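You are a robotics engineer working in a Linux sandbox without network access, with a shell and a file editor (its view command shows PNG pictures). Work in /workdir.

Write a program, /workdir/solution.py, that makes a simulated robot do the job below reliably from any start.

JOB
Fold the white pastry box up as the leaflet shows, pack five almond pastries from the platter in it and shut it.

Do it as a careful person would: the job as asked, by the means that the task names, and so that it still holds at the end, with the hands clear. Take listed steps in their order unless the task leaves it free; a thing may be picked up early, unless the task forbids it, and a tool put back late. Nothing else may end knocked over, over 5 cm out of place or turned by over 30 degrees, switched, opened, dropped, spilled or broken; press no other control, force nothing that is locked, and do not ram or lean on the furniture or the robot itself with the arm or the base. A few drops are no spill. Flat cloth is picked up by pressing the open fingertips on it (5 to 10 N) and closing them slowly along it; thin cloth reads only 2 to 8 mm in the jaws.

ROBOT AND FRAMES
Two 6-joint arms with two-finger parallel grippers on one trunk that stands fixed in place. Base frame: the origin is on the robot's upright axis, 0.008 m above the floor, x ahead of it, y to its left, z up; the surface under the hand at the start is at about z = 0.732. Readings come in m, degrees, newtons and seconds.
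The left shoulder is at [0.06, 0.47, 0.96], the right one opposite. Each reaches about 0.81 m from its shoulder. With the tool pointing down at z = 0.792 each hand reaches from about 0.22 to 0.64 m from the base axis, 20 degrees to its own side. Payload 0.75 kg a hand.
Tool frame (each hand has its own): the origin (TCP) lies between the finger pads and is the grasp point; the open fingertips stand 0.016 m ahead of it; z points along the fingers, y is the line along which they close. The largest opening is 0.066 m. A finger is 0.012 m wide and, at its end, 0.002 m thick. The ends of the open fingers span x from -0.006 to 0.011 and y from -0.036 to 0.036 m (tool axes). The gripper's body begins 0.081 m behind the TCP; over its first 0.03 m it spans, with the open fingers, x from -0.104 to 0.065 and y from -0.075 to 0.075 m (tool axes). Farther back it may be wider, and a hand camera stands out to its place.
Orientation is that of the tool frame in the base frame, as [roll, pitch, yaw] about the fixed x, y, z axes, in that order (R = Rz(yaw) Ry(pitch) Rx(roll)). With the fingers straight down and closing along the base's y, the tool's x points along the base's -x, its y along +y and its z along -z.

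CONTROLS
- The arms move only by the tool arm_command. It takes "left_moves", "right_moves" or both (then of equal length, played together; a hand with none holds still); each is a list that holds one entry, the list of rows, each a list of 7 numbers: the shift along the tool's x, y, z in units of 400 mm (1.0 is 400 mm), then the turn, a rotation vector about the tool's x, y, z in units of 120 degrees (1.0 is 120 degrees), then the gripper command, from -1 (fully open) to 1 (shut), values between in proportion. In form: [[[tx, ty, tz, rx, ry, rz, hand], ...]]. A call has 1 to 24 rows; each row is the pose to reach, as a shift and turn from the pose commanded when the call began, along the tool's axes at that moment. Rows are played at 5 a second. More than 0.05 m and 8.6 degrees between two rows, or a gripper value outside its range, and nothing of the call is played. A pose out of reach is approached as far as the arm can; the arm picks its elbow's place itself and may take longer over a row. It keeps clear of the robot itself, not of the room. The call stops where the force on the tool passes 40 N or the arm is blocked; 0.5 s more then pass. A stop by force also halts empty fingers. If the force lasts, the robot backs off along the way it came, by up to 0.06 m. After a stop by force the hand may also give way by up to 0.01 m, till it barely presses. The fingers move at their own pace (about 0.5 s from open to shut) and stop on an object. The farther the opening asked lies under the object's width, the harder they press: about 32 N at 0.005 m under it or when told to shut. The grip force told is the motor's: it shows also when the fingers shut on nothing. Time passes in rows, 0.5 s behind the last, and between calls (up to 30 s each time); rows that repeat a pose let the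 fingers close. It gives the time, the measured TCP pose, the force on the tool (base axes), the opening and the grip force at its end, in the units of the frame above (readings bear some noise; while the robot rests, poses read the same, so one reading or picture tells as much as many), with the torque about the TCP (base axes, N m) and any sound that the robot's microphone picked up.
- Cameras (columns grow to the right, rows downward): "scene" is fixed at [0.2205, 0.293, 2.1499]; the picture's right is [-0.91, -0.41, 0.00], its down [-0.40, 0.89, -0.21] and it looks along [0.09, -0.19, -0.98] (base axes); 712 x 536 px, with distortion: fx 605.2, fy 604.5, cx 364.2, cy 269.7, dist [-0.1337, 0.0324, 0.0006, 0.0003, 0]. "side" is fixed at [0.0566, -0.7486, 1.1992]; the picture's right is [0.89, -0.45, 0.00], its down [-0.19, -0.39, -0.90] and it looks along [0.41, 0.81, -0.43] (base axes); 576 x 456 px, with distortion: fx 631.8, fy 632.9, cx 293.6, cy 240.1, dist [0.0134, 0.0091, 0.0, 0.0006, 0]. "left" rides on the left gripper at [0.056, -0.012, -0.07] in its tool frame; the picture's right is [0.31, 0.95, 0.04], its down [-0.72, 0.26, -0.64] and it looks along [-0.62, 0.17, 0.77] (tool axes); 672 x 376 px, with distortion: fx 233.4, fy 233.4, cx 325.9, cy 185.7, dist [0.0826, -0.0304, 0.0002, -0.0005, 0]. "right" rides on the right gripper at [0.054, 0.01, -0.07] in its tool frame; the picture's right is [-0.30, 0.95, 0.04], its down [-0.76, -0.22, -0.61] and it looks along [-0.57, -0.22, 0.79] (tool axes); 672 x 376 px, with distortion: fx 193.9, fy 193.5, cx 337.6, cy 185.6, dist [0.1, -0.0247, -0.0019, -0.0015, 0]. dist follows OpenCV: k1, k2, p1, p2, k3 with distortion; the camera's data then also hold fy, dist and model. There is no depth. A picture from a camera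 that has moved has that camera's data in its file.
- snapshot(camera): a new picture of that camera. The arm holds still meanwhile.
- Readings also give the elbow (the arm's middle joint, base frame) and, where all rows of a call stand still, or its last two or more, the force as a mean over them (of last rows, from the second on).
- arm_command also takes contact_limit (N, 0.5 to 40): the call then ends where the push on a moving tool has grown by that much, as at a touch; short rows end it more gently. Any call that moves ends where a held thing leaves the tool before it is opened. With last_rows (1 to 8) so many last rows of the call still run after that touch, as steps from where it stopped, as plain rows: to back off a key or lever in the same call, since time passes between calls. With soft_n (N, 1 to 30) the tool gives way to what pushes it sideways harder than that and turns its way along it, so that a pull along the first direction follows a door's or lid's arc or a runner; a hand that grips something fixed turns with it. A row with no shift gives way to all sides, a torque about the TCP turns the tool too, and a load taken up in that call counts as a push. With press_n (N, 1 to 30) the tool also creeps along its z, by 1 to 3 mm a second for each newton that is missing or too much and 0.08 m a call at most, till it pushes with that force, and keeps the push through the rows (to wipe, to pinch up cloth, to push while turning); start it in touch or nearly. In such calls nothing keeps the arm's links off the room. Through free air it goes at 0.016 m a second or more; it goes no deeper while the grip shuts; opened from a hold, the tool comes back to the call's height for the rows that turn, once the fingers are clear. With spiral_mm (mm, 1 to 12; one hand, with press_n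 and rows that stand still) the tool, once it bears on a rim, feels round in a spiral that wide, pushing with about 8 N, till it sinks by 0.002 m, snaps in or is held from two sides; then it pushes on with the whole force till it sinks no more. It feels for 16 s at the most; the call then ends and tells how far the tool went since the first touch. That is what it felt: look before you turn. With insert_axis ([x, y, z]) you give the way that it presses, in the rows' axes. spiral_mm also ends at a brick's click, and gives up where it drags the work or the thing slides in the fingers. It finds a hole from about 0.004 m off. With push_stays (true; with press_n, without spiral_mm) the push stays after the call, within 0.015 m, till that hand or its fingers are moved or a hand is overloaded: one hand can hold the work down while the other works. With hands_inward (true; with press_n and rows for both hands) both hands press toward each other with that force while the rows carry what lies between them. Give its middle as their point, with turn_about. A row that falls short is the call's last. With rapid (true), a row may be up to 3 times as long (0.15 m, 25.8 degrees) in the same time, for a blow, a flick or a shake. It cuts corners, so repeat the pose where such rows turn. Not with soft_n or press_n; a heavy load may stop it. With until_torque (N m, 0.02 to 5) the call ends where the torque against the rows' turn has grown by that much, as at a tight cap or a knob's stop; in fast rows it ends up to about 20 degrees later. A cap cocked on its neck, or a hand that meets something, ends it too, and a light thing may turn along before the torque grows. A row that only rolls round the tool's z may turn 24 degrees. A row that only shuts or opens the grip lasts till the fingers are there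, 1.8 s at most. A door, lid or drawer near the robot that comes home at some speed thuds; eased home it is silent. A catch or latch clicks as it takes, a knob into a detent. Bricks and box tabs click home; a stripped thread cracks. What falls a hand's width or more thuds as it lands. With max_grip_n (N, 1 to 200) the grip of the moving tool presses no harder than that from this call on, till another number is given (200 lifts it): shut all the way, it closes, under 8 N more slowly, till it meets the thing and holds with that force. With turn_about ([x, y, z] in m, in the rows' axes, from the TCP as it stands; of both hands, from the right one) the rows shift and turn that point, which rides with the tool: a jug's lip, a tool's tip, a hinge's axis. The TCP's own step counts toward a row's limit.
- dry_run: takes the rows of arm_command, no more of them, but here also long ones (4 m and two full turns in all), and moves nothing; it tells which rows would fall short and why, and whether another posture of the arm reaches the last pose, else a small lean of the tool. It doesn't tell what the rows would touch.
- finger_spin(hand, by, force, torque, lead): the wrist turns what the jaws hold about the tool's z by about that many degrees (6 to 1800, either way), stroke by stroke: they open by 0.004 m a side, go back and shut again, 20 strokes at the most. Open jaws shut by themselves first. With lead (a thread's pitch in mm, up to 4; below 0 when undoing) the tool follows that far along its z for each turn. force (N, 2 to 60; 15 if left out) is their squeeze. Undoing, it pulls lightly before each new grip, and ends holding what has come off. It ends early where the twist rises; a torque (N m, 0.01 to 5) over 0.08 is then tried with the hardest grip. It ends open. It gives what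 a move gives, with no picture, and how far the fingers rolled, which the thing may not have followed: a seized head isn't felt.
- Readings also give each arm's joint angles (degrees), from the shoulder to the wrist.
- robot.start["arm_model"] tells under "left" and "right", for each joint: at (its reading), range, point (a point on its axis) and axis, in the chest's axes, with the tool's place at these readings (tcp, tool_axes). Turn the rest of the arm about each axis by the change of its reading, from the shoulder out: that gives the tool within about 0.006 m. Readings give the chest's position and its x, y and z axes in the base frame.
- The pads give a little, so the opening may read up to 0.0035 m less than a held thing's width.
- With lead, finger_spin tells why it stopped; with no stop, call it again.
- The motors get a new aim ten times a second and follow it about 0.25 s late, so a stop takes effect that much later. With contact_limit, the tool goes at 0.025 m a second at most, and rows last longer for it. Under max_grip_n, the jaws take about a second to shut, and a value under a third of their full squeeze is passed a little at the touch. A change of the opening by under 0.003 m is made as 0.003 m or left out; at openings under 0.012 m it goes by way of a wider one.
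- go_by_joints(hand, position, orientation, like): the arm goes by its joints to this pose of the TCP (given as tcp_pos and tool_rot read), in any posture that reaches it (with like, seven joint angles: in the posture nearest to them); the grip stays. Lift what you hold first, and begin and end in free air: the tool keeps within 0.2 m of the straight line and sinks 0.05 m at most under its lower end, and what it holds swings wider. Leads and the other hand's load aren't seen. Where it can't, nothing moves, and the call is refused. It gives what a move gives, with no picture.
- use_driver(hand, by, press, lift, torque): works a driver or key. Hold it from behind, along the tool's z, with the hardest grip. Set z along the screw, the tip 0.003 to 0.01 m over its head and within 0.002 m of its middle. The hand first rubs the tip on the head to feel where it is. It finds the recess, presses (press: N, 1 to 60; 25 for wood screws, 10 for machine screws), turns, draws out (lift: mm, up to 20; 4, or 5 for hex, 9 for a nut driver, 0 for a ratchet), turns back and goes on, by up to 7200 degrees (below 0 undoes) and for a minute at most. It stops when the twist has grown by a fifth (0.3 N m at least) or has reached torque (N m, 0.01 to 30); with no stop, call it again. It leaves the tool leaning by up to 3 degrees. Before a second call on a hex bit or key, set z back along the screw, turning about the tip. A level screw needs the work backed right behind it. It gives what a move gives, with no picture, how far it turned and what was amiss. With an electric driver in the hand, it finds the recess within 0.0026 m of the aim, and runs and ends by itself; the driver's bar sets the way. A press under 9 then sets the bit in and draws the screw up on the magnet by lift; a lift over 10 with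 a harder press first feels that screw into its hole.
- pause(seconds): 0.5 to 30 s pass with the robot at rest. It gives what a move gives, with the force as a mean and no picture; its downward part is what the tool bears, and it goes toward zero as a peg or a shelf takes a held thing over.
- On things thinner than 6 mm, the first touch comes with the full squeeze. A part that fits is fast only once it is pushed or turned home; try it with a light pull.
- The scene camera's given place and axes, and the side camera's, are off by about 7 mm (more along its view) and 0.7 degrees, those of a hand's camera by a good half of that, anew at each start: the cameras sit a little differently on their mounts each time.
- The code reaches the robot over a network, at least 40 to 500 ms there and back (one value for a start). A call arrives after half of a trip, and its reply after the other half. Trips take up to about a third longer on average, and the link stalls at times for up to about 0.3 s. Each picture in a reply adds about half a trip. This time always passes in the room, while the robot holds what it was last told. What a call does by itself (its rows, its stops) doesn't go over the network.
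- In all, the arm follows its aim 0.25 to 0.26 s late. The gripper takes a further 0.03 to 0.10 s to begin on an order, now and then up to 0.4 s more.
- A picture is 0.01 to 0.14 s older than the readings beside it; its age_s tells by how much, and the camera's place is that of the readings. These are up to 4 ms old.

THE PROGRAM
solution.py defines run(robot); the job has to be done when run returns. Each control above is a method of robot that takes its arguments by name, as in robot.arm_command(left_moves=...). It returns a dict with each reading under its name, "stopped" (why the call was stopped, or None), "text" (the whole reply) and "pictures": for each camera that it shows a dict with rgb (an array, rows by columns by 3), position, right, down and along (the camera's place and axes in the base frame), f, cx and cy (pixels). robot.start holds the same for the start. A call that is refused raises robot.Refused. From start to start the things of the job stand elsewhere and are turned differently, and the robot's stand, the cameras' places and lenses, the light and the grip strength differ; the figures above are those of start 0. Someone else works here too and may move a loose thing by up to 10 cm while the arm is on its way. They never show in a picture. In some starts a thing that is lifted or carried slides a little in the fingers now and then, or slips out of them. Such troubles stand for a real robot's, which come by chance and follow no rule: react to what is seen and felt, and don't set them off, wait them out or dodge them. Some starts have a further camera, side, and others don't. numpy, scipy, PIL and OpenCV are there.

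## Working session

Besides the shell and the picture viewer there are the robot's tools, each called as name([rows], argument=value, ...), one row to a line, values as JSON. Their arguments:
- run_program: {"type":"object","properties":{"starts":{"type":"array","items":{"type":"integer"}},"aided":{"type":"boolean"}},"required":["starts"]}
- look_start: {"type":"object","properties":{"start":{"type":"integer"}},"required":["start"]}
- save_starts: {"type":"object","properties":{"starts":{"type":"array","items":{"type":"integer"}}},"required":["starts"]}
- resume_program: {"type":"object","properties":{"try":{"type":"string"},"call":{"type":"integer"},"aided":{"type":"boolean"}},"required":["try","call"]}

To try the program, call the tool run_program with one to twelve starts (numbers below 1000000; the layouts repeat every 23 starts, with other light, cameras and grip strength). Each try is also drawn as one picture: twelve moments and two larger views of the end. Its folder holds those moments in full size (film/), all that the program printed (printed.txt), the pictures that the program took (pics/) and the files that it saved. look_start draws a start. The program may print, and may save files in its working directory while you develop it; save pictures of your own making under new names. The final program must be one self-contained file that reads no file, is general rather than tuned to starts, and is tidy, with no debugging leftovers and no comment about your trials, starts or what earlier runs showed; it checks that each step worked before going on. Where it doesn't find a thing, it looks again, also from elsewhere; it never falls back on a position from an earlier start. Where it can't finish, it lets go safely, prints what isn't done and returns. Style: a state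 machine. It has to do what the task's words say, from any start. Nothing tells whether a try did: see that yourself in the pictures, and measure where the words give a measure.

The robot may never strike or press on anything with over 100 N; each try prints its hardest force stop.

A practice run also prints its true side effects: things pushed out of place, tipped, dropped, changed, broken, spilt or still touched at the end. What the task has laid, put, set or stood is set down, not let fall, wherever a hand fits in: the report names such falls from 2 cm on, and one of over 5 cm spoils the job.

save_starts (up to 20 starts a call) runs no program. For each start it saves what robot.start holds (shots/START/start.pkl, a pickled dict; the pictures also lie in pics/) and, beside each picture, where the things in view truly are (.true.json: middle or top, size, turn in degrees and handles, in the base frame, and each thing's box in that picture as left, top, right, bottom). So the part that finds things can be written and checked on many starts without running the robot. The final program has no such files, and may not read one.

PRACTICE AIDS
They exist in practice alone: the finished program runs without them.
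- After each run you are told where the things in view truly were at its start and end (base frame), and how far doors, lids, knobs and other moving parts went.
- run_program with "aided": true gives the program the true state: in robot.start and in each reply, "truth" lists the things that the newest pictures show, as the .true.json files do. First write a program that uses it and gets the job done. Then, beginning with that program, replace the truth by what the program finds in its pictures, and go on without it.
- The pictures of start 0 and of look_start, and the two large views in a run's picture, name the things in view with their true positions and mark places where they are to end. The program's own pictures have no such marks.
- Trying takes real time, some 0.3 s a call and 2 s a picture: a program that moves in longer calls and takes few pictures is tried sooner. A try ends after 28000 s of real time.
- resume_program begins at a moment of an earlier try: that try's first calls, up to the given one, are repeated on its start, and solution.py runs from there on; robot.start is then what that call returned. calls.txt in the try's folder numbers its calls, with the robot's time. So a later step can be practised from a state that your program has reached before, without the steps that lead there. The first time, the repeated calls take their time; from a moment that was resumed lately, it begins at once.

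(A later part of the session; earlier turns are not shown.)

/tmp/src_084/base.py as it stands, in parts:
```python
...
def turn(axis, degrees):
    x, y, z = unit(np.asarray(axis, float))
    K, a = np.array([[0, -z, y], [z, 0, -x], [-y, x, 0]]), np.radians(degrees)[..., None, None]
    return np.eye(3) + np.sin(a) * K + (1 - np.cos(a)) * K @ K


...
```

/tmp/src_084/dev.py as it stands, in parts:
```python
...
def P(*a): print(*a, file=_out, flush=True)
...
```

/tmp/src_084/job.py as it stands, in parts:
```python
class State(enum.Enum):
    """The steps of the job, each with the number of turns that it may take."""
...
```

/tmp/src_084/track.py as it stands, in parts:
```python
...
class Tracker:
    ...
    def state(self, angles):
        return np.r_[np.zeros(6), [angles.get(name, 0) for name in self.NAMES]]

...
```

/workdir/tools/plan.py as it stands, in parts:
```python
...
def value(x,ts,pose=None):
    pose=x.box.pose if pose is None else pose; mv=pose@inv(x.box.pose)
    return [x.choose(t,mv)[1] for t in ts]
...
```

View /workdir/runs/084_start242/film.png

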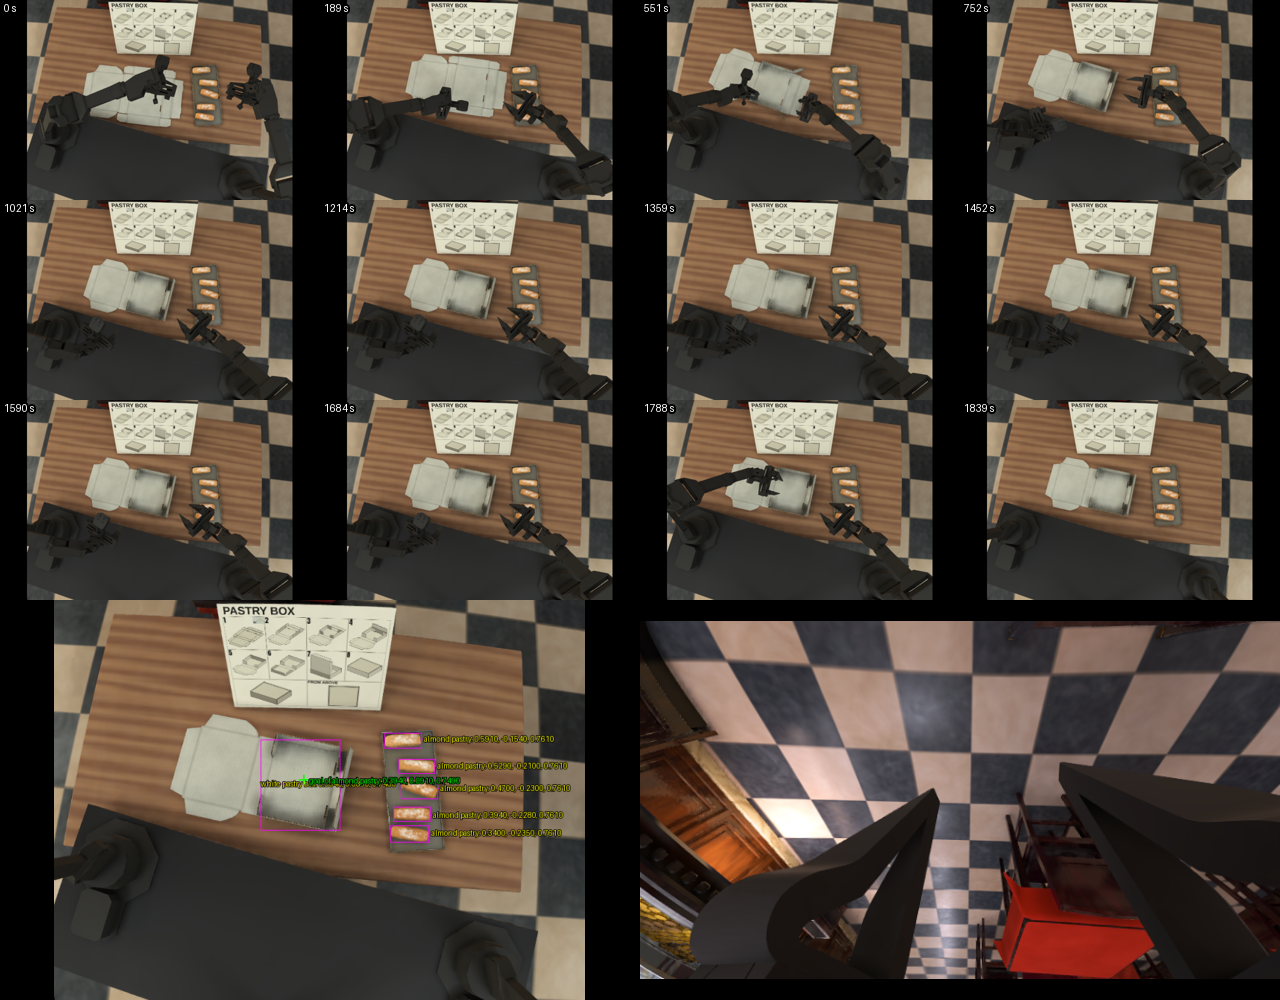

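```bash
cd /workdir && cat exp/all.py; cat tools/mx.sh; cat src/arm.py
```

```text
def main(x): x.run()
#!/bin/bash
/workdir/tools/mk.sh src/base.py src/kin.py src/view.py src/arm.py src/box.py src/room.py src/see.py src/track.py src/crust.py src/watch.py src/fold.py src/pack.py src/job.py src/dev.py exp/model.py exp/common.py "$@"


class Trouble(Exception):
    """A step did not work out."""


class Arm:
    """One arm: its calibration, its last command, its last reading, and the postures that the robot has barred."""

    STIFFNESS = vec(3.0, 4.0, 3.5, 2.0, 2.5, 0.5)
    HAND = vec([3, 3, -8, 8], [3, -3, -8, 8], [1, 9, -34, 14], [1, -9, -34, 14], [0, 13, -66, 21], [0, -13, -66, 21],
               [0, -57, -114, 28], [0, -25, -117, 30], [0, 25, -117, 30], [0, 57, -114, 28], [55, 0, -94, 22],
               [-86, 0, -128, 33], [-48, 0, -138, 22], [0, 0, -150, 36], [0, 0, -190, 32]) / 1000

    def __init__(self, name, start):
        self.name = name
        self.chain = Chain(start["arm_model"][name], frame(np.array(start["chest axes"]).T, start["chest position"]))
        self.offset, self.grasp, self.barred = np.zeros(6), np.eye(4), []
        self.read(start)
        self.mount = self.told_mount = inv(self.chain.forward(self.q)) @ View(start["pictures"][name]).pose
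        self.aim_gap = self.gap
        self.assume(self.q)

    def read(self, reply):
        R = Rotation.from_euler("xyz", reply[self.name + "_tool_rot"], degrees=True).as_matrix()
        angles = np.array(reply[self.name + "_joint angles"])[Chain.USED]
        q = self.chain.inverse(frame(R, reply[self.name + "_tcp_pos"]) @ shift(0, 0, TIP), angles)
        self.q = angles if q is None or np.abs(q - angles).max() > 1.5 else q
        self.gap = reply[self.name + "_finger_gap"]
        self.grip = reply[self.name + "_finger_force"]
        self.force = np.array(reply[self.name + "_ft_force"])

    def assume(self, q):
        """Take q as what the motors are now told."""
        self.told, self.wanted = q.copy(), self.q.copy()
        self.slack, self.trim = np.full(6, 0.5), np.zeros(6)
        self.aim, self.aim_push = self.tips, np.zeros(3)

    @property
    def pose(self):
        return self.chain.forward(self.q + self.offset)

    @property
    def tips(self):
        """The frame that the steps are planned in: between the fingertips, y closing, z going in."""
        return self.pose @ inv(self.grasp)

    def tcp(self, q):
        """The tool's pose as the robot itself reckons it."""
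        return self.chain.forward(q) @ shift(0, 0, -TIP)

    def angles(self, T):
        q = self.chain.inverse(T)
        return None if q is None else q - self.offset

    def margin(self, q):
        """Degrees to the nearest joint limit or to a stretched elbow or wrist; negative out of reach."""
        if q is None:
            return -90.0
        return min((q - self.chain.range[:, 0]).min(), (self.chain.range[:, 1] - q).min(), q[4] - 8, q[2] - 22)

    def is_barred(self, postures):
        return any((np.abs(postures - q).max(1) < 5).any() for q in self.barred)

    def balls(self, q, gap):
        """Balls (x, y, z, radius) that fill out the fingers (the first six), the hand and the forearm."""
        links = self.chain.links(np.asarray(q) + self.offset)
        hand = self.HAND + np.outer([1, -1] * 3 + [0] * (len(self.HAND) - 6), (0, gap / 2, 0, 0))
        parts = ((links[5] @ self.chain.home, hand),
                 (links[2], np.c_[np.linspace(self.chain.points[2], self.chain.points[4], 6), [0.045] * 6]))
        centres = np.concatenate([P[:, :3] @ T[..., :3, :3].swapaxes(-1, -2) + T[..., None, :3, 3]
                                  for T, P in parts], -2)
        radii = np.concatenate([P[:, 3:] for _, P in parts])
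        return np.concatenate([centres, np.broadcast_to(radii, (*centres.shape[:-1], 1))], -1)

    def lag(self, q):
        """How far friction leaves each joint off its command, going up and going down."""
        shoulder, elbow = self.chain.weight(q)
        return (vec(-0.15, 0.2, 0.25 * elbow - 0.85, -0.3, -0.3, -0.3),
                vec(0.15, 0.25 * shoulder + 0.55, 0.3 * elbow - 0.1, 0.3, 0.3, 0.3))

    def command(self, T, push):
        """Motor angles that bring the tool to T with the given push, allowing for friction."""
        q = self.angles(T @ self.grasp)
        if self.margin(q) < -4 or np.abs(q - self.wanted).max() > 90:
            self.assume(self.told)
            raise Trouble(f"a pose is out of the {self.name} arm's reach")
        self.slack = np.clip(self.slack - (q - self.wanted) / 0.12, 0, 1)
        rising, falling = self.lag(q)
        self.wanted, self.aim, self.aim_push = q, T, push
        load = self.chain.jacobian(q)[:3].T @ push / self.STIFFNESS
        slack = 0.5 + (self.slack - 0.5) * np.interp(-push[2], (0, 10), (1.0, 0.45))
        q = q - rising - slack * (falling - rising) + load + self.trim
        return np.clip(q, self.chain.range[:, 0] + 0.5, self.chain.range[:, 1] - 0.5)


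class Path:
    """Steps (pose, finger gap, push) for one arm, five a second."""

    def __init__(self, arm):
        self.arm, self.steps = arm, []

    @property
    def end(self):
        return self.steps[-1] if self.steps else (self.arm.aim, self.arm.aim_gap, self.arm.aim_push)

    def to(self, T=None, gap=None, push=None, step=0.035, degrees=7.0, rows=1):
        A, gap0, push0 = self.end
        T, gap = A if T is None else T, gap0 if gap is None else gap
        push = push0 if push is None else np.asarray(push, float) * np.ones(3)
        rows = int(np.ceil(max(rows, np.linalg.norm(T[:3, 3] - A[:3, 3]) / step,
                               np.linalg.norm(rotvec(A[:3, :3].T @ T[:3, :3])) / degrees)))
        for t in np.arange(1, rows + 1) / rows:
            self.steps.append((blend(A, T, t), gap0 + t * (gap - gap0), push0 + t * (push - push0)))
        return self

    def through(self, frames, **pace):
        for T in frames:
            self.to(T, **pace)
        return self


class Rig:
    """Both arms and the cameras."""

    def __init__(self, robot):
        self.robot = robot
        self.left, self.right = self.arms = [Arm(name, robot.start) for name in HANDS]
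        self.heard = ""

    def take(self, reply):
        for arm in self.arms:
            arm.read(reply)
        self.heard += " ".join(line for line in reply["text"].split("\n") if line.startswith("heard"))
        return reply

    def rows(self, arm, goals):
        """Rows that take the arm through these motor angles and finger gaps."""
        home, rows = inv(arm.tcp(arm.told)), []
        for goal in goals:
            D = home @ arm.tcp(goal[:6])
            rows.append([*(D[:3, 3] / 0.4).tolist(), *(rotvec(D[:3, :3]) / 120).tolist(),
                         float(np.clip(1 - 2 * goal[6] / OPEN, -1, 1))])
        arm.told, arm.aim_gap = goals[-1, :6], goals[-1, 6]
        return [rows]

    def filled(self, arms, goals):
        """The goals, with more between those that are over a row apart."""
        out = [np.array([np.r_[arm.told, arm.aim_gap] for arm in arms])]
        for goal in goals:
            steps = [amounts(inv(arm.tcp(a[:6])) @ arm.tcp(b[:6])) for arm, a, b in zip(arms, out[-1], goal)]
            parts = max(max(np.linalg.norm(step[:3]) / 7.8, np.linalg.norm(step[3:]) / 46) for step in steps)
            out.extend(np.linspace(out[-1], goal, int(parts) + 2)[1:])
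        return np.array(out[1:])

    def play(self, *paths, carrying=False, **options):
        """Play the paths together. Unless `carrying`, go on where what is between the fingers gives way."""
        arms, count = [path.arm for path in paths], max(len(path.steps) for path in paths)
        steps = zip(*(path.steps + [path.end] * (count - len(path.steps)) for path in paths))
        goals = np.array([[np.r_[arm.command(T, push), gap] for arm, (T, gap, push) in zip(arms, step)]
                          for step in steps])
        while len(goals):
            goals, done = self.filled(arms, goals), 24
            moves = {arm.name + "_moves": self.rows(arm, goals[:done, k]) for k, arm in enumerate(arms)}
            try:
                reply = self.take(self.robot.arm_command(**moves, **options))
                amiss = "an arm fell short of its aim" if "out of reach" in reply["text"] else reply["stopped"]
            except self.robot.Refused as refusal:
                amiss = str(refusal)
            if amiss and "left the tool" in amiss and not carrying:
                row = re.search(r"in row (\d+)", amiss)
                done = int(row.group(1)) if row else done
                for arm in arms:
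                    arm.told = arm.q
            elif amiss:
                for arm in arms:
                    arm.assume(arm.q)
                    arm.barred += [arm.q] * ("fell short" in amiss)
                raise Trouble(amiss)
            goals = goals[done:]

    def jump(self, arm, q):
        """Go straight to these joint angles, which also makes the command known exactly.

        The robot would take a way of its own if the tool strayed far from a straight line, so wide swings go in parts.
        """
        way = arm.tcp(np.linspace(arm.q, q, 20))[:, :3, 3]
        stray = np.linalg.norm(np.cross(way - way[0], unit(way[-1] - way[0] + 1e-6)), axis=1).max()
        if stray > 0.16 or way[:, 2].min() < way[[0, -1], 2].min() - 0.04:
            for part in ((arm.q + q) / 2, q):
                self.jump(arm, part)
            return
        told = q - np.where(q > arm.q, *arm.lag(q))
        tcp = arm.tcp(told)
        try:
            reply = self.take(self.robot.go_by_joints(
                hand=arm.name, position=tcp[:3, 3].tolist(), like=np.insert(told, 2, 0).tolist(),
                orientation=Rotation.from_matrix(tcp[:3, :3]).as_euler("xyz", degrees=True).tolist()))
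        except self.robot.Refused:
            return self.glide(arm, q)
        arm.assume(arm.q if reply["stopped"] else told)
        if reply["stopped"]:
            raise Trouble(str(reply["stopped"]))

    def glide(self, arm, q):
        """Go straight to these joint angles by rows; they stay barred if that fails."""
        arm.barred.append(q)
        path = Path(arm)
        for posture in np.linspace(arm.q, q, int(np.abs(q - arm.q).max() / 5) + 2):
            path.to(arm.chain.forward(posture + arm.offset) @ inv(arm.grasp), push=0)
        self.play(path)
        arm.barred.pop()
```

```bash
cd /workdir && sed -n 325,420p runs/084_start242/calls.txt | tr '\n' ';'; python3 - <<'E'
import cv2,numpy as np
fs=['363_right','379_right','391_right','415_right','362_left','390_left']
ims=[cv2.imread(f'/workdir/runs/084_start242/pics/{f}.png') for f in fs]
cv2.imwrite('/tmp/m.png',np.vstack([np.hstack(ims[k:k+2]) for k in (0,2,4)]))
E
```

```text
325 707.3 s snapshot;326 707.6 s snapshot;327 707.9 s snapshot;328 713.9 s go_by_joints;329 715.8 s go_by_joints;330 718.8 s go_by_joints;331 719.0 s snapshot;332 722.9 s arm_command;333 728.2 s arm_command;334 738.9 s pause;335 741.4 s arm_command;336 743.9 s arm_command;337 746.1 s go_by_joints;338 748.3 s go_by_joints;339 750.2 s go_by_joints;340 751.7 s arm_command;341 751.9 s snapshot;342 752.1 s snapshot;343 752.4 s snapshot;344 761.4 s go_by_joints;345 761.6 s snapshot;346 765.1 s arm_command;347 769.0 s arm_command;348 770.3 s arm_command;349 772.5 s arm_command;350 774.7 s go_by_joints;351 777.2 s go_by_joints;352 778.6 s arm_command;353 778.8 s snapshot;354 779.1 s snapshot;355 779.3 s snapshot;356 786.1 s go_by_joints;357 787.2 s go_by_joints;358 787.4 s snapshot;359 790.3 s arm_command;360 792.8 s go_by_joints;361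 798.3 s arm_command;362 801.0 s arm_command;363 802.5 s arm_command;364 804.0 s arm_command;365 805.5 s arm_command;366 807.0 s arm_command;367 808.4 s arm_command;368 809.6 s arm_command;369 811.1 s arm_command;370 813.5 s arm_command;371 814.8 s arm_command;372 817.4 s arm_command;373 818.9 s go_by_joints;374 821.5 s go_by_joints;375 825.7 s go_by_joints;376 827.2 s arm_command;377 827.4 s snapshot;378 827.6 s snapshot;379 827.9 s snapshot;380 833.4 s go_by_joints;381 836.1 s go_by_joints;382 836.3 s snapshot;383 839.2 s arm_command;384 841.8 s go_by_joints;385 847.3 s arm_command;386 849.6 s arm_command;387 851.2 s arm_command;388 852.6 s arm_command;389 854.1 s arm_command;390 855.6 s arm_command;391 857.1 s arm_command;392 858.3 s arm_command;393 859.6 s arm_command;394 862.0 s arm_command;395 863.3 s arm_command;396 865.8 s arm_command;397 867.3 s go_by_joints;398 870.0 s go_by_joints;399 874.1 s go_by_joints;400 875.6 s arm_command;401 875.8 s snapshot;402 876.0 s snapshot;403 876.3 s snapshot;404 882.1 s go_by_joints;405 884.8 s go_by_joints;406 885.0 s snapshot;407 887.9 s arm_command;408 890.5 s go_by_joints;409 896.0 s arm_command;410 898.2 s arm_command;411 899.7 s arm_command;412 901.2 s arm_command;413 902.7 s arm_command;414 904.2 s arm_command;415 905.7 s arm_command;416 906.9 s arm_command;417 908.2 s arm_command;418 910.7 s arm_command;419 912.0 s arm_command;420 914.5 s arm_command;
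```

View /tmp/m.png

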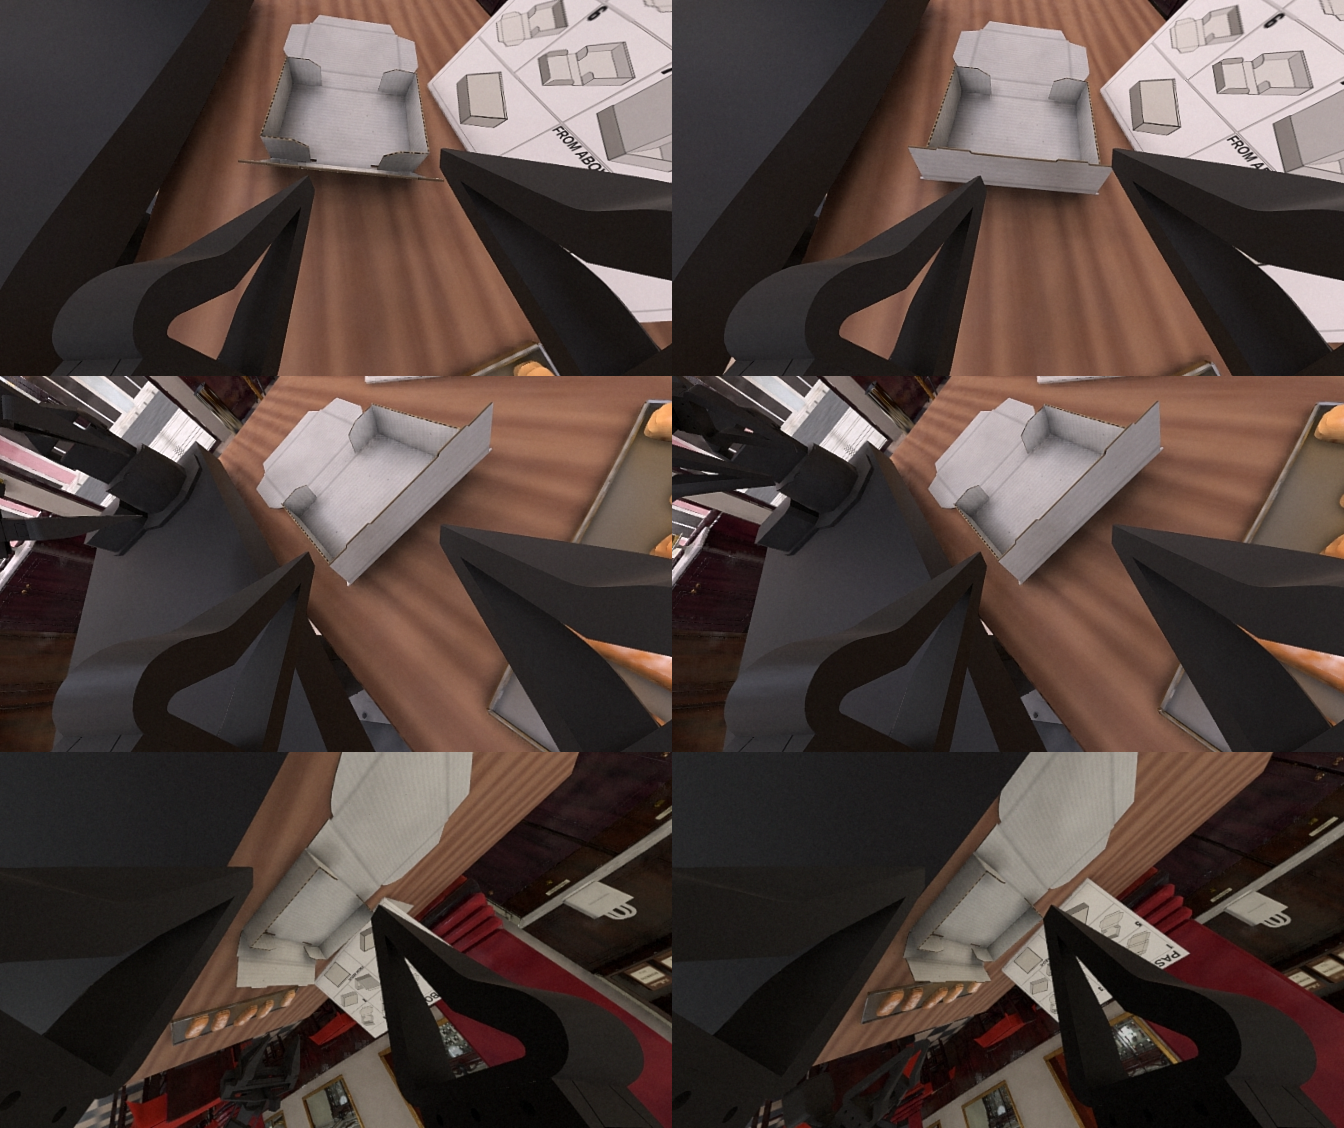

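```bash
cd /workdir && cat src/dev.py | head -120; ls exp; cat exp/common.py | head -60
```

```text
import pickle, json, time, traceback
np.set_printoptions(precision=4, suppress=True, linewidth=160)
_out = open('out.txt', 'w')
def P(*a): print(*a, file=_out, flush=True)
def I(x): return ','.join(str(int(round(v))) for v in x)
def mm(x): return (np.asarray(x) * 1000).round(1)

class Spy:
    def __init__(s, robot):
        s.r = robot; s.start = robot.start; s.Refused = robot.Refused; s.n = 0; s.T = {}; s.all = []; s.upd(robot.start)
    def upd(s, o):
        s.o = {**s.__dict__.get("o", {}), **o}; s.now = {}; s.all = o.get('truth') or []
        for t in s.all:
            if 'box' in t['name']: s.T[t['name'][17:]] = t; s.now[t['name'][17:]] = t
        for k, t in list(s.now.items()):
            side = k.split(' ')[0] + ' side'
            if k.endswith('ear') and side not in s.now and '' in s.T:
                a = np.array(t['axis']); a = a * np.sign(a[2] + 1e-9); y = s.T['']['yaw']
                if a[2] > .1: s.T[side] = dict(now=float(np.degrees(np.arctan2(a[2], (a[0] * cos(y) + a[1] * sin(y)) * (1 if 'right' in k else -1)))))
    def __getattr__(s, name):
        def f(**kw):
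            o = getattr(s.r, name)(**kw); s.n += 1; s.upd(o)
            extra = [l for l in o['text'].split('\n') if l and not l.startswith(('stops so', 'time_s', 'left_', 'right_', 'chest', 'left joints', 'right joints'))]
            if extra and name != 'snapshot': P('   !', s.n, *extra)
            return o
        return f
    def box(s):
        t = s.T['']; yaw = t['yaw']
        if 'left side' in s.now and 'right side' in s.now:
            d = np.array(s.now['right side']['pivot']) - s.now['left side']['pivot']; yaw = np.degrees(np.arctan2(d[1], d[0]))
        return frame(turn(UP, yaw), t['centre'])
    def angles(s):
        last = s.__dict__.setdefault('last', {}); new = {k: t['now'] for k, t in sorted(s.T.items()) if abs(t.get('now', 0) - last.get(k, 0)) > 1.4}; last.update(new)
        return ' '.join(f"{''.join(w[0] for w in k.split())}={a:.0f}" for k, a in new.items())
    def say(s, tag, B, *arms):
        b = s.T.get(''); bs = f"B{I(s.box()[:3,3]*1000)} {b['yaw']:.0f}/{b['tilt']}" if b else ''
        P(f'{s.n:3d} {tag}', *[f"{a.name[0]}{I((inv(B)@a.tips)[:3,3]*1000)} e{I(B[:3,:3].T@(a.tips[:3,3]-a.aim[:3,3])*1000)} F{I(a.force)} g{a.gap*1000:.0f}/{a.grip:.0f}" for a in arms],
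          bs * (bs != s.__dict__.get('bs')), s.angles()); s.bs = bs

def D6(x): return frame(Rotation.from_rotvec(x[:3], degrees=True).as_matrix(), np.array(x[3:]) / 1000)

NAMES = {'front wall': 'front', 'wall top': 'rim', 'inner wall': 'inner', 'back wall': 'back', 'lid': 'lid', 'lid flap': 'flap'}
for _a, _b in (('left', 'near'), ('right', 'far')):
    for _c, _d in (('side', 'side'), ('front ear', 'front ear'), ('back ear', 'back ear'), ('lid wing', 'wing')): NAMES[f'{_a} {_c}'] = f'{_b} {_d}'
def true_box(s, z=None):
    box = Box(s.box(), {NAMES[k]: t['now'] for k, t in s.T.items() if k in NAMES})
    A = [(apply(inv(box.pose), box.crease(NAMES[k])[:3, 3]), t['pivot']) for k, t in s.now.items() if k in NAMES] + [(np.zeros(3), s.T['']['centre'])]
    if len(A) > 3:
        a, b = (np.array([complex(*x[i][:2]) for x in A]) for i in (0, 1))
        r = ((b - b.mean()) * (a - a.mean()).conj()).sum(); r /= abs(r); c = b.mean() - r * a.mean()
        box.pose = frame(turn(UP, np.degrees(np.angle(r))), (c.real, c.imag, box.pose[2, 3]))
    if z and s.T['']['centre'][2] > z + .006:
        a, b = (np.array([x[i] for x in A]) for i in (0, 1)); R = Rotation.align_vectors(b - b.mean(0), a - a.mean(0))[0].as_matrix()
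        box.pose = frame(R, b.mean(0) - R @ a.mean(0))
    elif z: box.pose[2, 3] = z
    return box
all.py
common.py
common2.py
common_old.py
dbg.py
dbg2.py
e1.py
e10.py
e11.py
e12.py
e2.py
e3.py
e4.py
e5.py
e6.py
e7.py
e8.py
e9.py
fallback.py
grip.py
model.py
old_front.txt
s1.py
state.py
turn.py
wall.py

print = lambda *a, **k: __builtins__['print'](*a, **(k or dict(file=_out, flush=True))) if isinstance(__builtins__, dict) else __builtins__.print(*a, **(k or dict(file=_out, flush=True)))
def logged(f):
    def g(x, *a, **k):
        P(f'{x.s.n:3d} t{x.s.o.get("time_s",0):.0f} >>', f.__name__, *[v if isinstance(v, str) else f'{I(v[:2,3]*1000)}/{rotvec(v[:3,:3])[2]:.0f}' for v in (a[:1] if f.__name__ != 'drag' else [a[2], a[1] or '']) if isinstance(v, str) or isinstance(v, np.ndarray) and v.ndim == 2]); x.last = f.__name__ + ' ' + (a[0] if a and isinstance(a[0], str) else '')
        return f(x, *a, **k)
    return g
def freeze(o): return ('obj', type(o).__name__, {k: freeze(v) for k, v in o.__dict__.items() if k != 'view' and (k == 'top' or getattr(v, 'size', 0) < 5000)}) if hasattr(o, '__dict__') else o
def thaw(f):
    if not (isinstance(f, tuple) and len(f) == 3 and isinstance(f[0], str)): return f
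    o = object.__new__(globals()[f[1]]); o.__dict__.update({k: thaw(v) for k, v in f[2].items()}); return o
class X(Job):
    def __init__(x, robot):
        x.s = Spy(robot); x.log = []; x.last = ''; x.views = []; x.bias = np.eye(4); x.misfit = 0; x.mock = 'Mock' in str(robot)
        if 'arm_model' not in robot.start or not all(c in robot.start.get('pictures', {}) for c in ('scene', *HANDS)):
            x.s.start = dict(robot.start); x.s.start['arm_model'] = MODEL
            x.s.start['pictures'] = {h: x.s.snapshot(camera=h)['pictures'][h] for h in ('scene', *HANDS)}
        if x.mock: Crust.__init__ = lambda *a: None; Crust.refit = lambda s, ps: (ps, [True] * 5)
        super().__init__(x.s); x.L = x.left; x.R = x.right
        if robot.start['time_s'] > 1: x.restore()
    def restore(x):
        import base64, zlib
        p = x.lenses['scene'].pose[:3, 3]; L = min(pickle.loads(zlib.decompress(base64.b64decode(STATES))), key=lambda L: 1e4 * np.abs(L['eye'] - p).max() + abs(L['time'] - x.s.r.start['time_s'])); e = L['entry']
        for k in ('origin', 'table', 'things', 'leaflet', 'platter', 'scene_mount', 'bias'): setattr(x, k, L[k])
        x.windows = {h: cv2.resize(w.astype(np.float32), (672, 376)) for h, w in L['windows'].items()}
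        for a, c in zip(x.arms, L['arms']): a.offset, a.mount, a.told_mount = c; a.assume(a.q)
        for k, c in L['palettes'].items(): x.palettes[k] = Palette.__new__(Palette); x.palettes[k].wood, x.palettes[k].card = c
        x.backdrop = thaw(L['backdrop']); x.backdrop.things = x.things; x.box = Box(*e['fit']); x.seen = dict(x.box.angles); x.state = State[e['state']] if e['state'] != 'SURVEY' else State.SIDES
        x.heard, x.presses, x.pastries = e['heard'], e['presses'], [Pastry(p) for p in e['pastries']]; x.strokes.update(e.get('strokes', {})); x.frozen = L['backdrop']; x.attempt(x.watch)
    def look(x, camera):
        if x.mock and x.things: return None
        v = super().look(camera); v.camera = camera; v.call = x.s.n; v.truth = x.s.all; x.views = (x.views + [v])[-4:]; return v
    def calibrate(x):
        if x.mock:
            x.park(*x.arms); x.find_blank(); x.J = about(x.box.pose[:3, 3], UP, x.s.r.J[2]) @ shift(*x.s.r.J[:2], 0); D = x.J @ true_box(x.s).pose @ inv(x.box.pose); x.box = Box(x.J @ true_box(x.s).pose); x.origin = x.box.pose; x.table = x.origin[2, 3] - HALF; x.things = [(u @ inv(D), a, b) for u, a, b in x.things]; x.leaflet = x.things[:-1]; x.platter = (D @ x.platter[0], x.platter[1]); x.backdrop.bears = lambda p, f=x.backdrop.bears: f(apply(inv(D), np.c_[p, [x.table] * len(p)])[:, :2])
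            w = np.zeros((376, 672), np.float32); w[5:150, 5:-5] = 1; w[150:-5, 300:400] = 1; x.windows = dict(left=w, right=w); return
        super().calibrate()
        if AIDED: x.bias = true_box(x.s).pose @ inv(x.box.pose); P('calib error', amounts(inv(true_box(x.s).pose) @ x.box.pose).round(1)[2:])
        x.views = []; x.frozen = freeze(x.backdrop); x.dump('calib', x.box)
    def dump(x, kind, guess, **more):
        x.log.append(dict(call=x.s.n, state=x.state.name, last=x.last, kind=kind, guess=(guess.pose, dict(guess.angles)), fit=(x.box.pose, dict(x.box.angles)), heard=x.heard, strokes=dict(x.strokes), time=x.s.o.get('time_s', 0), presses=x.presses, gap=x.R.gap, platter=x.platter,
                          pastries=[p.pose for p in x.pastries], views=[(v.camera, v.call, v.pose, v.truth) for v in x.views], tips=[a.tips for a in x.arms], **more)); x.views = []
        pickle.dump(dict(log=x.log, frozen=x.frozen, eye=x.lenses['scene'].pose[:3, 3], origin=x.origin, table=x.table, things=x.things, leaflet=x.leaflet, platter=x.platter, scene_mount=x.scene_mount, bias=x.bias, windows={k: (w[::8, ::8] > .5) for k, w in x.windows.items()},
                         palettes={k: (p.wood, p.card) for k, p in x.palettes.items()}, arms=[(a.offset, a.mount, a.told_mount) for a in x.arms]), open('log.pkl', 'wb'))
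    def track(x, views):
        if x.mock: return
        guess, seen, now, more = x.box.bent({}), dict(x.seen), {}, {}
        try: super().track(views)
        finally:
            S = lambda n: ''.join(w[0] for w in n.split()) if ' ' in n else n
            if AIDED:
                for v in views: x.s.upd(dict(truth=v.truth)); now.update(x.s.now)
                x.s.upd(dict(truth=list(now.values()))); box = true_box(x.s, (x.bias @ x.origin)[2, 3]); fresh = [NAMES[k] for k in now if k in NAMES]
                fresh += [n.split()[0] + ' side' for n in fresh if n.endswith('ear') and box.angles[n.split()[0] + ' side'] > 7]
                more = dict(box=(inv(x.bias) @ box.pose, {n: (box if n in fresh else x.box).angles[n] for n in PANELS}), fresh=fresh)
                x.note(f'see m{x.misfit:.3f} d{I(amounts(inv(box.pose) @ x.bias @ x.box.pose)[2:5])}' + ''.join(f' {S(n)}{x.box.angles[n] - box.angles[n]:+.0f}' for n in set(fresh) if abs(x.box.angles[n] - box.angles[n]) > 4.5))
            else: P(f'{x.s.n:3d} see m{x.misfit:.3f} B{I(x.box.pose[:2, 3] * 1000)} {rotvec(x.box.pose[:3, :3])[2]:.0f}', *[f'{S(n)}={a:.0f}' for n, a in x.box.angles.items() if abs(a - seen[n]) > 3])
            x.views = views; x.dump('track', guess, seen=seen, misfit=x.misfit, **more)
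    def confirm(x):
        if x.mock: return
```

```bash
cd /workdir && sed -n 60,140p exp/common.py | cut -c1-330; cat > exp/tolock.py <<'E'
def main(x):
    while x.state is not State.WINGS and x.turns[x.state] < (5 if x.state is State.LOCK else x.state.value[1]) and x.turn():
        x.turns[x.state] += 1
    P('ended in', x.state)
E
tools/mx.sh exp/tolock.py
```

```text
        if x.mock: return
        x.views = []
        try: return super().confirm()
        finally: v = x.views; x.dump('confirm', x.box); x.views = v if x.state.name == 'PACK' and np.abs(x.R.q - x.PARK).max() < 9 else []
    def compare(x, kind):
        T = [t for v in x.views for t in v.truth if t['name'] == 'almond pastry']; out = []
        for p in x.pastries:
            t = min(T, key=lambda t: np.linalg.norm(t['centre'] - p.pose[:3, 3]), default=None); D = t and inv(frame(turn(UP, t['yaw']), t['centre'])) @ x.bias @ p.pose
            out.append(I(mm(apply(inv(x.box.pose), p.pose[:3, 3]))[:2]) + (f"({I(mm(D[:2, 3]))}/{(rotvec(D[:3, :3])[2] + 90) % 180 - 90:.0f}{'T%d' % t['tilt'] * (t['tilt'] > 4)})" if t and np.abs(D[:2, 3]).max() < .025 else ''))
        P(f'{x.s.n:3d} {kind}', len(x.views), *out); x.dump(kind, x.box)
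    def find_pastries(x):
        if x.mock: x.park(*x.arms); x.pastries = x.pastries or [Pastry(x.J @ frame(turn(UP, t['yaw']), t['centre'])) for t in x.s.r.pastries]; return
        super().find_pastries(); x.compare('pastries')
    def move_pastry(x, task):
        x.views = x.views[-1:]; x.mock or x.compare('hover'); super().move_pastry(task)
    def note(x, tag, *arms):
        if tag == 'carried' and not x.mock: x.views = []; x.look(arms[0].name); x.dump('carried', x.box)
        if (not x.mock or 'slot' in tag) and not tag.startswith('sight ['): x.s.say(tag, x.box.pose, *arms)
    def play(x, *paths, **k):
        try: super().play(*paths, **k)
        except Trouble as t:
            if 'a pose is out' in str(t):
                for p in paths:
                    qs = [p.arm.angles(s[0] @ p.arm.grasp) for s in p.steps]; P('   reach', [f'{f.name}:{f.lineno}' for f in traceback.extract_stack()[-3:-1]], I(p.arm.q), [q is not None and I(q) for q in qs[::4]][-4:])
            raise
    def peek(x):
        for c in ('scene', 'side', 'left') * (not x.mock):
            with contextlib.suppress(Exception): x.s.snapshot(camera=c)
        x.note('peek')
    def go(x, tag, *paths, **k): x.play(*paths, **k); x.note(tag, *[p.arm for p in paths])
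for _n in 'lift_ear raise_by_ear turn_up twist_ear drag turn_round raise_front crease_front lock_front seat_front take_front fold_aloft press_over lift_lid stand_lid move_platter move_pastry shut_lid'.split(): setattr(X, _n, logged(getattr(X, _n)))

def run(robot):
    global AIDED; AIDED = 'truth' in robot.start
    try: x = X(robot); x.mock and setattr(robot, "x", x); main(x)
    except Exception: P(traceback.format_exc()[-900:])
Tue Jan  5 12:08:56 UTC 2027
```

run_program(starts=[242,243,247,252], aided=true)

```text
start 242: the program ran to its end; ended at 946 s after 430 calls; force stops 0; side effects: none; picture: runs/085_start242/film.png
truly, at the start (base frame, m): white pastry box middle [0.369, 0.103, 0.747], turned 9.0 degrees; almond pastry middle [0.47, -0.23, 0.761], turned 87.0 degrees; white pastry box inside top [0.368, 0.105, 0.749], turned 9.0 degrees; almond pastry middle [0.529, -0.21, 0.761], turned -78.0 degrees; almond pastry middle [0.34, -0.235, 0.761], turned -82.0 degrees; almond pastry middle [0.394, -0.228, 0.761], turned -76.0 degrees; almond pastry middle [0.591, -0.154, 0.761], turned 109.0 degrees; white pastry box front wall middle [0.387, -0.012, 0.747], turned to -0.0 degrees (shut 90.0, open 0.0); white pastry box wall top middle [0.392, -0.039, 0.747], turned to -0.0 degrees (shut 90.0, open 0.0); white pastry box inner wall middle [0.396, -0.066, 0.747], turned to -0.0 degrees (shut 90.0, open 0.0); white pastry box left front ear middle [0.253, -0.035, 0.747], turned to -0.0 degrees (shut 90.0, open 0.0); platter middle [0.463, -0.215, 0.751], turned 109.0 degrees; white pastry box left side middle [0.234, 0.081, 0.747], turned to 0.0 degrees (shut 90.0, open 0.0); white pastry box right front ear middle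 [0.522, 0.009, 0.747], turned to -0.0 degrees (shut 90.0, open 0.0); white pastry box right side middle [0.503, 0.125, 0.747], turned to 0.0 degrees (shut 90.0, open 0.0); white pastry box back wall middle [0.35, 0.218, 0.747], turned to -0.0 degrees (shut 90.0, open 0.0)
truly, at the end (base frame, m): white pastry box middle [0.384, 0.125, 0.748], turned 13.0 degrees; almond pastry middle [0.47, -0.23, 0.761], turned 87.0 degrees; white pastry box inside top [0.383, 0.126, 0.749], turned 13.0 degrees; almond pastry middle [0.529, -0.21, 0.761], turned -78.0 degrees; almond pastry middle [0.34, -0.235, 0.761], turned -82.0 degrees; almond pastry middle [0.394, -0.228, 0.761], turned -76.0 degrees; almond pastry middle [0.591, -0.154, 0.761], turned 109.0 degrees; white pastry box wall top middle [0.404, 0.039, 0.796], turned to 92.1 degrees (shut 90.0, open 0.0); white pastry box left front ear middle [0.324, 0.02, 0.772], turned to 89.6 degrees (shut 90.0, open 0.0); white pastry box front wall middle [0.404, 0.035, 0.772], turned to 89.4 degrees (shut 90.0, open 0.0); white pastry box inner wall middle [0.403, 0.042, 0.772], turned to 87.0 degrees (shut 90.0, open 0.0); white pastry box left side middle [0.275, 0.1, 0.772], turned to 90.3 degrees (shut 90.0, open 0.0); white pastry box right front ear middle [0.484, 0.057, 0.772], turned to 89.6 degrees (shut 90.0, open 0.0); white pastry box left back ear middle [0.282, 0.193, 0.772], turned to 86.7 degrees (shut 90.0, open 0.0); white pastry box right side middle [0.492, 0.15, 0.772], turned to 90.2 degrees (shut 90.0, open 0.0); platter middle [0.463, -0.215, 0.751], turned 109.0 degrees
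truly, parts that move: white pastry box front wall turns from 90 (shut) to 0 (open) degrees: -0 at the start, -1.9 to 91.4 on the way, 89.4 at the end; white pastry box wall top turns from 90 (shut) to 0 (open) degrees: -0 at the start, -0.1 to 104.2 on the way, 92.1 at the end; white pastry box inner wall turns from 90 (shut) to 0 (open) degrees: -0 at the start, -0 to 110.7 on the way, 87 at the end; white pastry box left front ear turns from 90 (shut) to 0 (open) degrees: -0 at the start, -72.6 to 149.8 on the way, 89.6 at the end; white pastry box left side turns from 90 (shut) to 0 (open) degrees: 0 at the start, 0 to 161 on the way, 90.3 at the end; white pastry box right front ear turns from 90 (shut) to 0 (open) degrees: -0 at the start, -72.7 to 145 on the way, 89.6 at the end; white pastry box right side turns from 90 (shut) to 0 (open) degrees: 0 at the start, 0 to 160.6 on the way, 90.2 at the end; white pastry box back wall turns from 90 (shut) to 0 (open) degrees: -0 at the start, -1.6 to 1.2 on the way, -0.2 at the end

start 243: the program ran to its end; ended at 913 s after 401 calls; force stops 0; side effects: none; picture: runs/085_start243/film.png
truly, at the start (base frame, m): white pastry box middle [0.453, 0.077, 0.746], turned -7.0 degrees; almond pastry middle [0.339, -0.287, 0.762], turned -101.0 degrees; white pastry box inside top [0.453, 0.079, 0.748], turned -7.0 degrees; almond pastry middle [0.288, -0.258, 0.762], turned -114.0 degrees; almond pastry middle [0.237, -0.21, 0.762], turned 69.0 degrees; almond pastry middle [0.408, -0.314, 0.762], turned -127.0 degrees; almond pastry middle [0.448, -0.344, 0.762], turned 57.0 degrees; white pastry box left front ear middle [0.303, -0.022, 0.746], turned to -0.0 degrees (shut 90.0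, open 0.0); white pastry box left side middle [0.318, 0.095, 0.746], turned to 0.0 degrees (shut 90.0, open 0.0); white pastry box front wall middle [0.438, -0.038, 0.746], turned to -0.0 degrees (shut 90.0, open 0.0); white pastry box wall top middle [0.434, -0.066, 0.746], turned to -0.0 degrees (shut 90.0, open 0.0); white pastry box inner wall middle [0.431, -0.093, 0.746], turned to -0.0 degrees (shut 90.0, open 0.0); white pastry box left back ear middle [0.333, 0.209, 0.746], turned to 0.0 degrees (shut 90.0, open 0.0); platter middle [0.351, -0.282, 0.75], turned -118.0 degrees; white pastry box back wall middle [0.468, 0.192, 0.746], turned to -0.0 degrees (shut 90.0, open 0.0); white pastry box right front ear middle [0.573, -0.057, 0.746], turned to -0.0 degrees (shut 90.0, open 0.0)
truly, at the end (base frame, m): white pastry box middle [0.388, 0.116, 0.746], turned 19.0 degrees; almond pastry middle [0.339, -0.287, 0.762], turned -101.0 degrees; white pastry box inside top [0.388, 0.117, 0.748], turned 19.0 degrees; almond pastry middle [0.288, -0.258, 0.762], turned -114.0 degrees; almond pastry middle [0.237, -0.21, 0.762], turned 69.0 degrees; almond pastry middle [0.408, -0.314, 0.762], turned -127.0 degrees; almond pastry middle [0.448, -0.344, 0.762], turned 57.0 degrees; white pastry box wall top middle [0.418, 0.032, 0.795], turned to 90.5 degrees (shut 90.0, open 0.0); white pastry box left front ear middle [0.34, 0.005, 0.771], turned to 89.6 degrees (shut 90.0, open 0.0); white pastry box front wall middle [0.419, 0.029, 0.771], turned to 89.4 degrees (shut 90.0, open 0.0); white pastry box inner wall middle [0.417, 0.036, 0.771], turned to 88.7 degrees (shut 90.0, open 0.0); white pastry box left side middle [0.283, 0.079, 0.771], turned to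 90.3 degrees (shut 90.0, open 0.0); white pastry box right front ear middle [0.495, 0.059, 0.771], turned to 89.6 degrees (shut 90.0, open 0.0); white pastry box left back ear middle [0.279, 0.173, 0.771], turned to 86.2 degrees (shut 90.0, open 0.0); white pastry box right side middle [0.493, 0.153, 0.771], turned to 90.3 degrees (shut 90.0, open 0.0); white pastry box left lid wing middle [0.193, 0.291, 0.746], turned to 0.0 degrees (shut 90.0, open 0.0)
truly, parts that move: white pastry box left front ear turns from 90 (shut) to 0 (open) degrees: -0 at the start, -71.5 to 150.2 on the way, 89.6 at the end; white pastry box left side turns from 90 (shut) to 0 (open) degrees: 0 at the start, -0.4 to 160.2 on the way, 90.3 at the end; white pastry box front wall turns from 90 (shut) to 0 (open) degrees: -0 at the start, -0.5 to 90.6 on the way, 89.4 at the end; white pastry box wall top turns from 90 (shut) to 0 (open) degrees: -0 at the start, -0.1 to 104.4 on the way, 90.5 at the end; white pastry box inner wall turns from 90 (shut) to 0 (open) degrees: -0 at the start, -0 to 109.6 on the way, 88.7 at the end; white pastry box left back ear turns from 90 (shut) to 0 (open) degrees: 0 at the start, -71.9 to 150.5 on the way, 86.2 at the end; white pastry box back wall turns from 90 (shut) to 0 (open) degrees: -0 at the start, -11 to 1.1 on the way, -0.1 at the end; white pastry box right front ear turns from 90 (shut) to 0 (open) degrees: -0 at the start, -73.9 to 145 on the way, 89.6 at the end

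start 247: the program ran to its end; ended at 858 s after 392 calls; force stops 0; side effects: none; picture: runs/085_start247/film.png
truly, at the start (base frame, m): white pastry box middle [0.444, 0.079, 0.743], turned 10.0 degrees; almond pastry middle [0.351, -0.305, 0.759], turned 76.0 degrees; white pastry box inside top [0.444, 0.081, 0.745], turned 10.0 degrees; almond pastry middle [0.498, -0.27, 0.759], turned -120.0 degrees; almond pastry middle [0.434, -0.288, 0.759], turned -115.0 degrees; almond pastry middle [0.561, -0.288, 0.759], turned 56.0 degrees; almond pastry middle [0.288, -0.29, 0.759], turned 90.0 degrees; platter middle [0.426, -0.294, 0.747], turned -92.0 degrees; white pastry box left side middle [0.31, 0.055, 0.743], turned to 0.0 degrees (shut 90.0, open 0.0); white pastry box left front ear middle [0.332, -0.061, 0.743], turned to -0.0 degrees (shut 90.0, open 0.0); white pastry box left back ear middle [0.29, 0.168, 0.743], turned to 0.0 degrees (shut 90.0, open 0.0); white pastry box front wall middle [0.465, -0.035, 0.743], turned to -0.0 degrees (shut 90.0, open 0.0); white pastry box wall top middle [0.47, -0.063, 0.743], turned to -0.0 degrees (shut 90.0, open 0.0); white pastry box back wall middle [0.424, 0.193, 0.743], turned to -0.0 degrees (shut 90.0, open 0.0); white pastry box inner wall middle [0.475, -0.09, 0.743], turned to -0.0 degrees (shut 90.0, open 0.0); white pastry box left lid wing middle [0.279, 0.283, 0.743], turned to 0.0 degrees (shut 90.0, open 0.0)
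truly, at the end (base frame, m): white pastry box middle [0.37, 0.117, 0.743], turned 17.0 degrees; almond pastry middle [0.351, -0.305, 0.759], turned 76.0 degrees; white pastry box inside top [0.369, 0.118, 0.745], turned 17.0 degrees; almond pastry middle [0.498, -0.27, 0.759], turned -120.0 degrees; almond pastry middle [0.434, -0.288, 0.759], turned -115.0 degrees; almond pastry middle [0.561, -0.288, 0.759], turned 56.0 degrees; almond pastry middle [0.288, -0.29, 0.759], turned 90.0 degrees; white pastry box left front ear middle [0.318, 0.008, 0.768], turned to 89.6 degrees (shut 90.0, open 0.0); white pastry box wall top middle [0.396, 0.032, 0.792], turned to 90.5 degrees (shut 90.0, open 0.0); white pastry box front wall middle [0.397, 0.029, 0.768], turned to 89.4 degrees (shut 90.0, open 0.0); white pastry box inner wall middle [0.395, 0.036, 0.768], turned to 88.6 degrees (shut 90.0, open 0.0); white pastry box left side middle [0.264, 0.084, 0.768], turned to 90.4 degrees (shut 90.0, open 0.0); white pastry box right front ear middle [0.474, 0.057, 0.767], turned to 89.6 degrees (shut 90.0, open 0.0); white pastry box left back ear middle [0.263, 0.178, 0.767], turned to 86.7 degrees (shut 90.0, open 0.0); white pastry box right side middle [0.476, 0.15, 0.768], turned to 90.4 degrees (shut 90.0, open 0.0); white pastry box left lid wing middle [0.181, 0.299, 0.743], turned to 0.0 degrees (shut 90.0, open 0.0)
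truly, parts that move: white pastry box left side turns from 90 (shut) to 0 (open) degrees: 0 at the start, -0.3 to 160.6 on the way, 90.4 at the end; white pastry box left front ear turns from 90 (shut) to 0 (open) degrees: -0 at the start, -73 to 153.6 on the way, 89.6 at the end; white pastry box left back ear turns from 90 (shut) to 0 (open) degrees: 0 at the start, -73.3 to 153.7 on the way, 86.7 at the end; white pastry box front wall turns from 90 (shut) to 0 (open) degrees: -0 at the start, -0.2 to 90.6 on the way, 89.4 at the end; white pastry box wall top turns from 90 (shut) to 0 (open) degrees: -0 at the start, -0.1 to 105.1 on the way, 90.5 at the end; white pastry box back wall turns from 90 (shut) to 0 (open) degrees: -0 at the start, -2.3 to 1.2 on the way, -0 at the end; white pastry box inner wall turns from 90 (shut) to 0 (open) degrees: -0 at the start, -0 to 110.2 on the way, 88.6 at the end; white pastry box left lid wing turns from 90 (shut) to 0 (open) degrees: 0 at the start, 0 to 0 on the way, 0 at the end

start 252: the program ran to its end; ended at 850 s after 388 calls; force stops 2, the hardest at 40 N; side effects: none; picture: runs/085_start252/film.png
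truly, at the start (base frame, m): white pastry box middle [0.423, 0.257, 0.745], turned 0.0 degrees; almond pastry middle [0.478, -0.097, 0.761], turned -77.0 degrees; white pastry box inside top [0.423, 0.259, 0.747], turned 0.0 degrees; almond pastry middle [0.405, -0.11, 0.761], turned -40.0 degrees; almond pastry middle [0.604, -0.071, 0.761], turned -92.0 degrees; almond pastry middle [0.537, -0.07, 0.761], turned -76.0 degrees; almond pastry middle [0.332, -0.133, 0.761], turned 109.0 degrees; white pastry box left front ear middle [0.287, 0.14, 0.745], turned to -0.0 degrees (shut 90.0, open 0.0); white pastry box wall top middle [0.423, 0.113, 0.745], turned to -0.0 degrees (shut 90.0, open 0.0); white pastry box front wall middle [0.423, 0.141, 0.745], turned to -0.0 degrees (shut 90.0, open 0.0); white pastry box inner wall middle [0.423, 0.086, 0.745], turned to -0.0 degrees (shut 90.0, open 0.0); platter middle [0.478, -0.099, 0.749], turned 105.0 degrees; white pastry box left side middle [0.287, 0.258, 0.745], turned to 0.0 degrees (shut 90.0, open 0.0); white pastry box right front ear middle [0.559, 0.14, 0.745], turned to -0.0 degrees (shut 90.0, open 0.0); white pastry box left back ear middle [0.288, 0.373, 0.745], turned to 0.0 degrees (shut 90.0, open 0.0); white pastry box back wall middle [0.424, 0.374, 0.745], turned to -0.0 degrees (shut 90.0, open 0.0)
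truly, at the end (base frame, m): white pastry box middle [0.316, 0.094, 0.745], turned 0.0 degrees; almond pastry middle [0.478, -0.097, 0.761], turned -77.0 degrees; white pastry box inside top [0.316, 0.096, 0.747], turned 0.0 degrees; almond pastry middle [0.405, -0.11, 0.761], turned -40.0 degrees; almond pastry middle [0.604, -0.071, 0.761], turned -92.0 degrees; almond pastry middle [0.537, -0.07, 0.761], turned -76.0 degrees; almond pastry middle [0.332, -0.133, 0.761], turned 109.0 degrees; white pastry box left back ear middle [0.231, 0.183, 0.77], turned to 87.5 degrees (shut 90.0, open 0.0); white pastry box inner wall middle [0.316, -0.002, 0.798], turned to 50.6 degrees (shut 90.0, open 0.0); white pastry box left side middle [0.204, 0.094, 0.77], turned to 90.1 degrees (shut 90.0, open 0.0); white pastry box wall top middle [0.316, -0.026, 0.788], turned to 59.4 degrees (shut 90.0, open 0.0); white pastry box left front ear middle [0.234, 0.005, 0.77], turned to 89.2 degrees (shut 90.0, open 0.0); white pastry box front wall middle [0.316, -0.012, 0.765], turned to 52.4 degrees (shut 90.0, open 0.0); white pastry box left lid wing middle [0.189, 0.324, 0.745], turned to 0.1 degrees (shut 90.0, open 0.0); white pastry box right front ear middle [0.398, 0.005, 0.77], turned to 87.5 degrees (shut 90.0, open 0.0); white pastry box back wall middle [0.315, 0.211, 0.745], turned to -0.0 degrees (shut 90.0, open 0.0)
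truly, parts that move: white pastry box left front ear turns from 90 (shut) to 0 (open) degrees: -0 at the start, -74.2 to 152.2 on the way, 89.2 at the end; white pastry box wall top turns from 90 (shut) to 0 (open) degrees: -0 at the start, -0.1 to 101.4 on the way, 59.4 at the end; white pastry box front wall turns from 90 (shut) to 0 (open) degrees: -0 at the start, -1.4 to 90.6 on the way, 52.4 at the end; white pastry box inner wall turns from 90 (shut) to 0 (open) degrees: -0 at the start, -0 to 92.1 on the way, 50.6 at the end; white pastry box left side turns from 90 (shut) to 0 (open) degrees: 0 at the start, 0 to 160.9 on the way, 90.1 at the end; white pastry box right front ear turns from 90 (shut) to 0 (open) degrees: -0 at the start, -72.4 to 145.6 on the way, 87.5 at the end; white pastry box left back ear turns from 90 (shut) to 0 (open) degrees: 0 at the start, -74.6 to 151.6 on the way, 87.5 at the end; white pastry box back wall turns from 90 (shut) to 0 (open) degrees: -0 at the start, -9.4 to 1.2 on the way, -0 at the end
```

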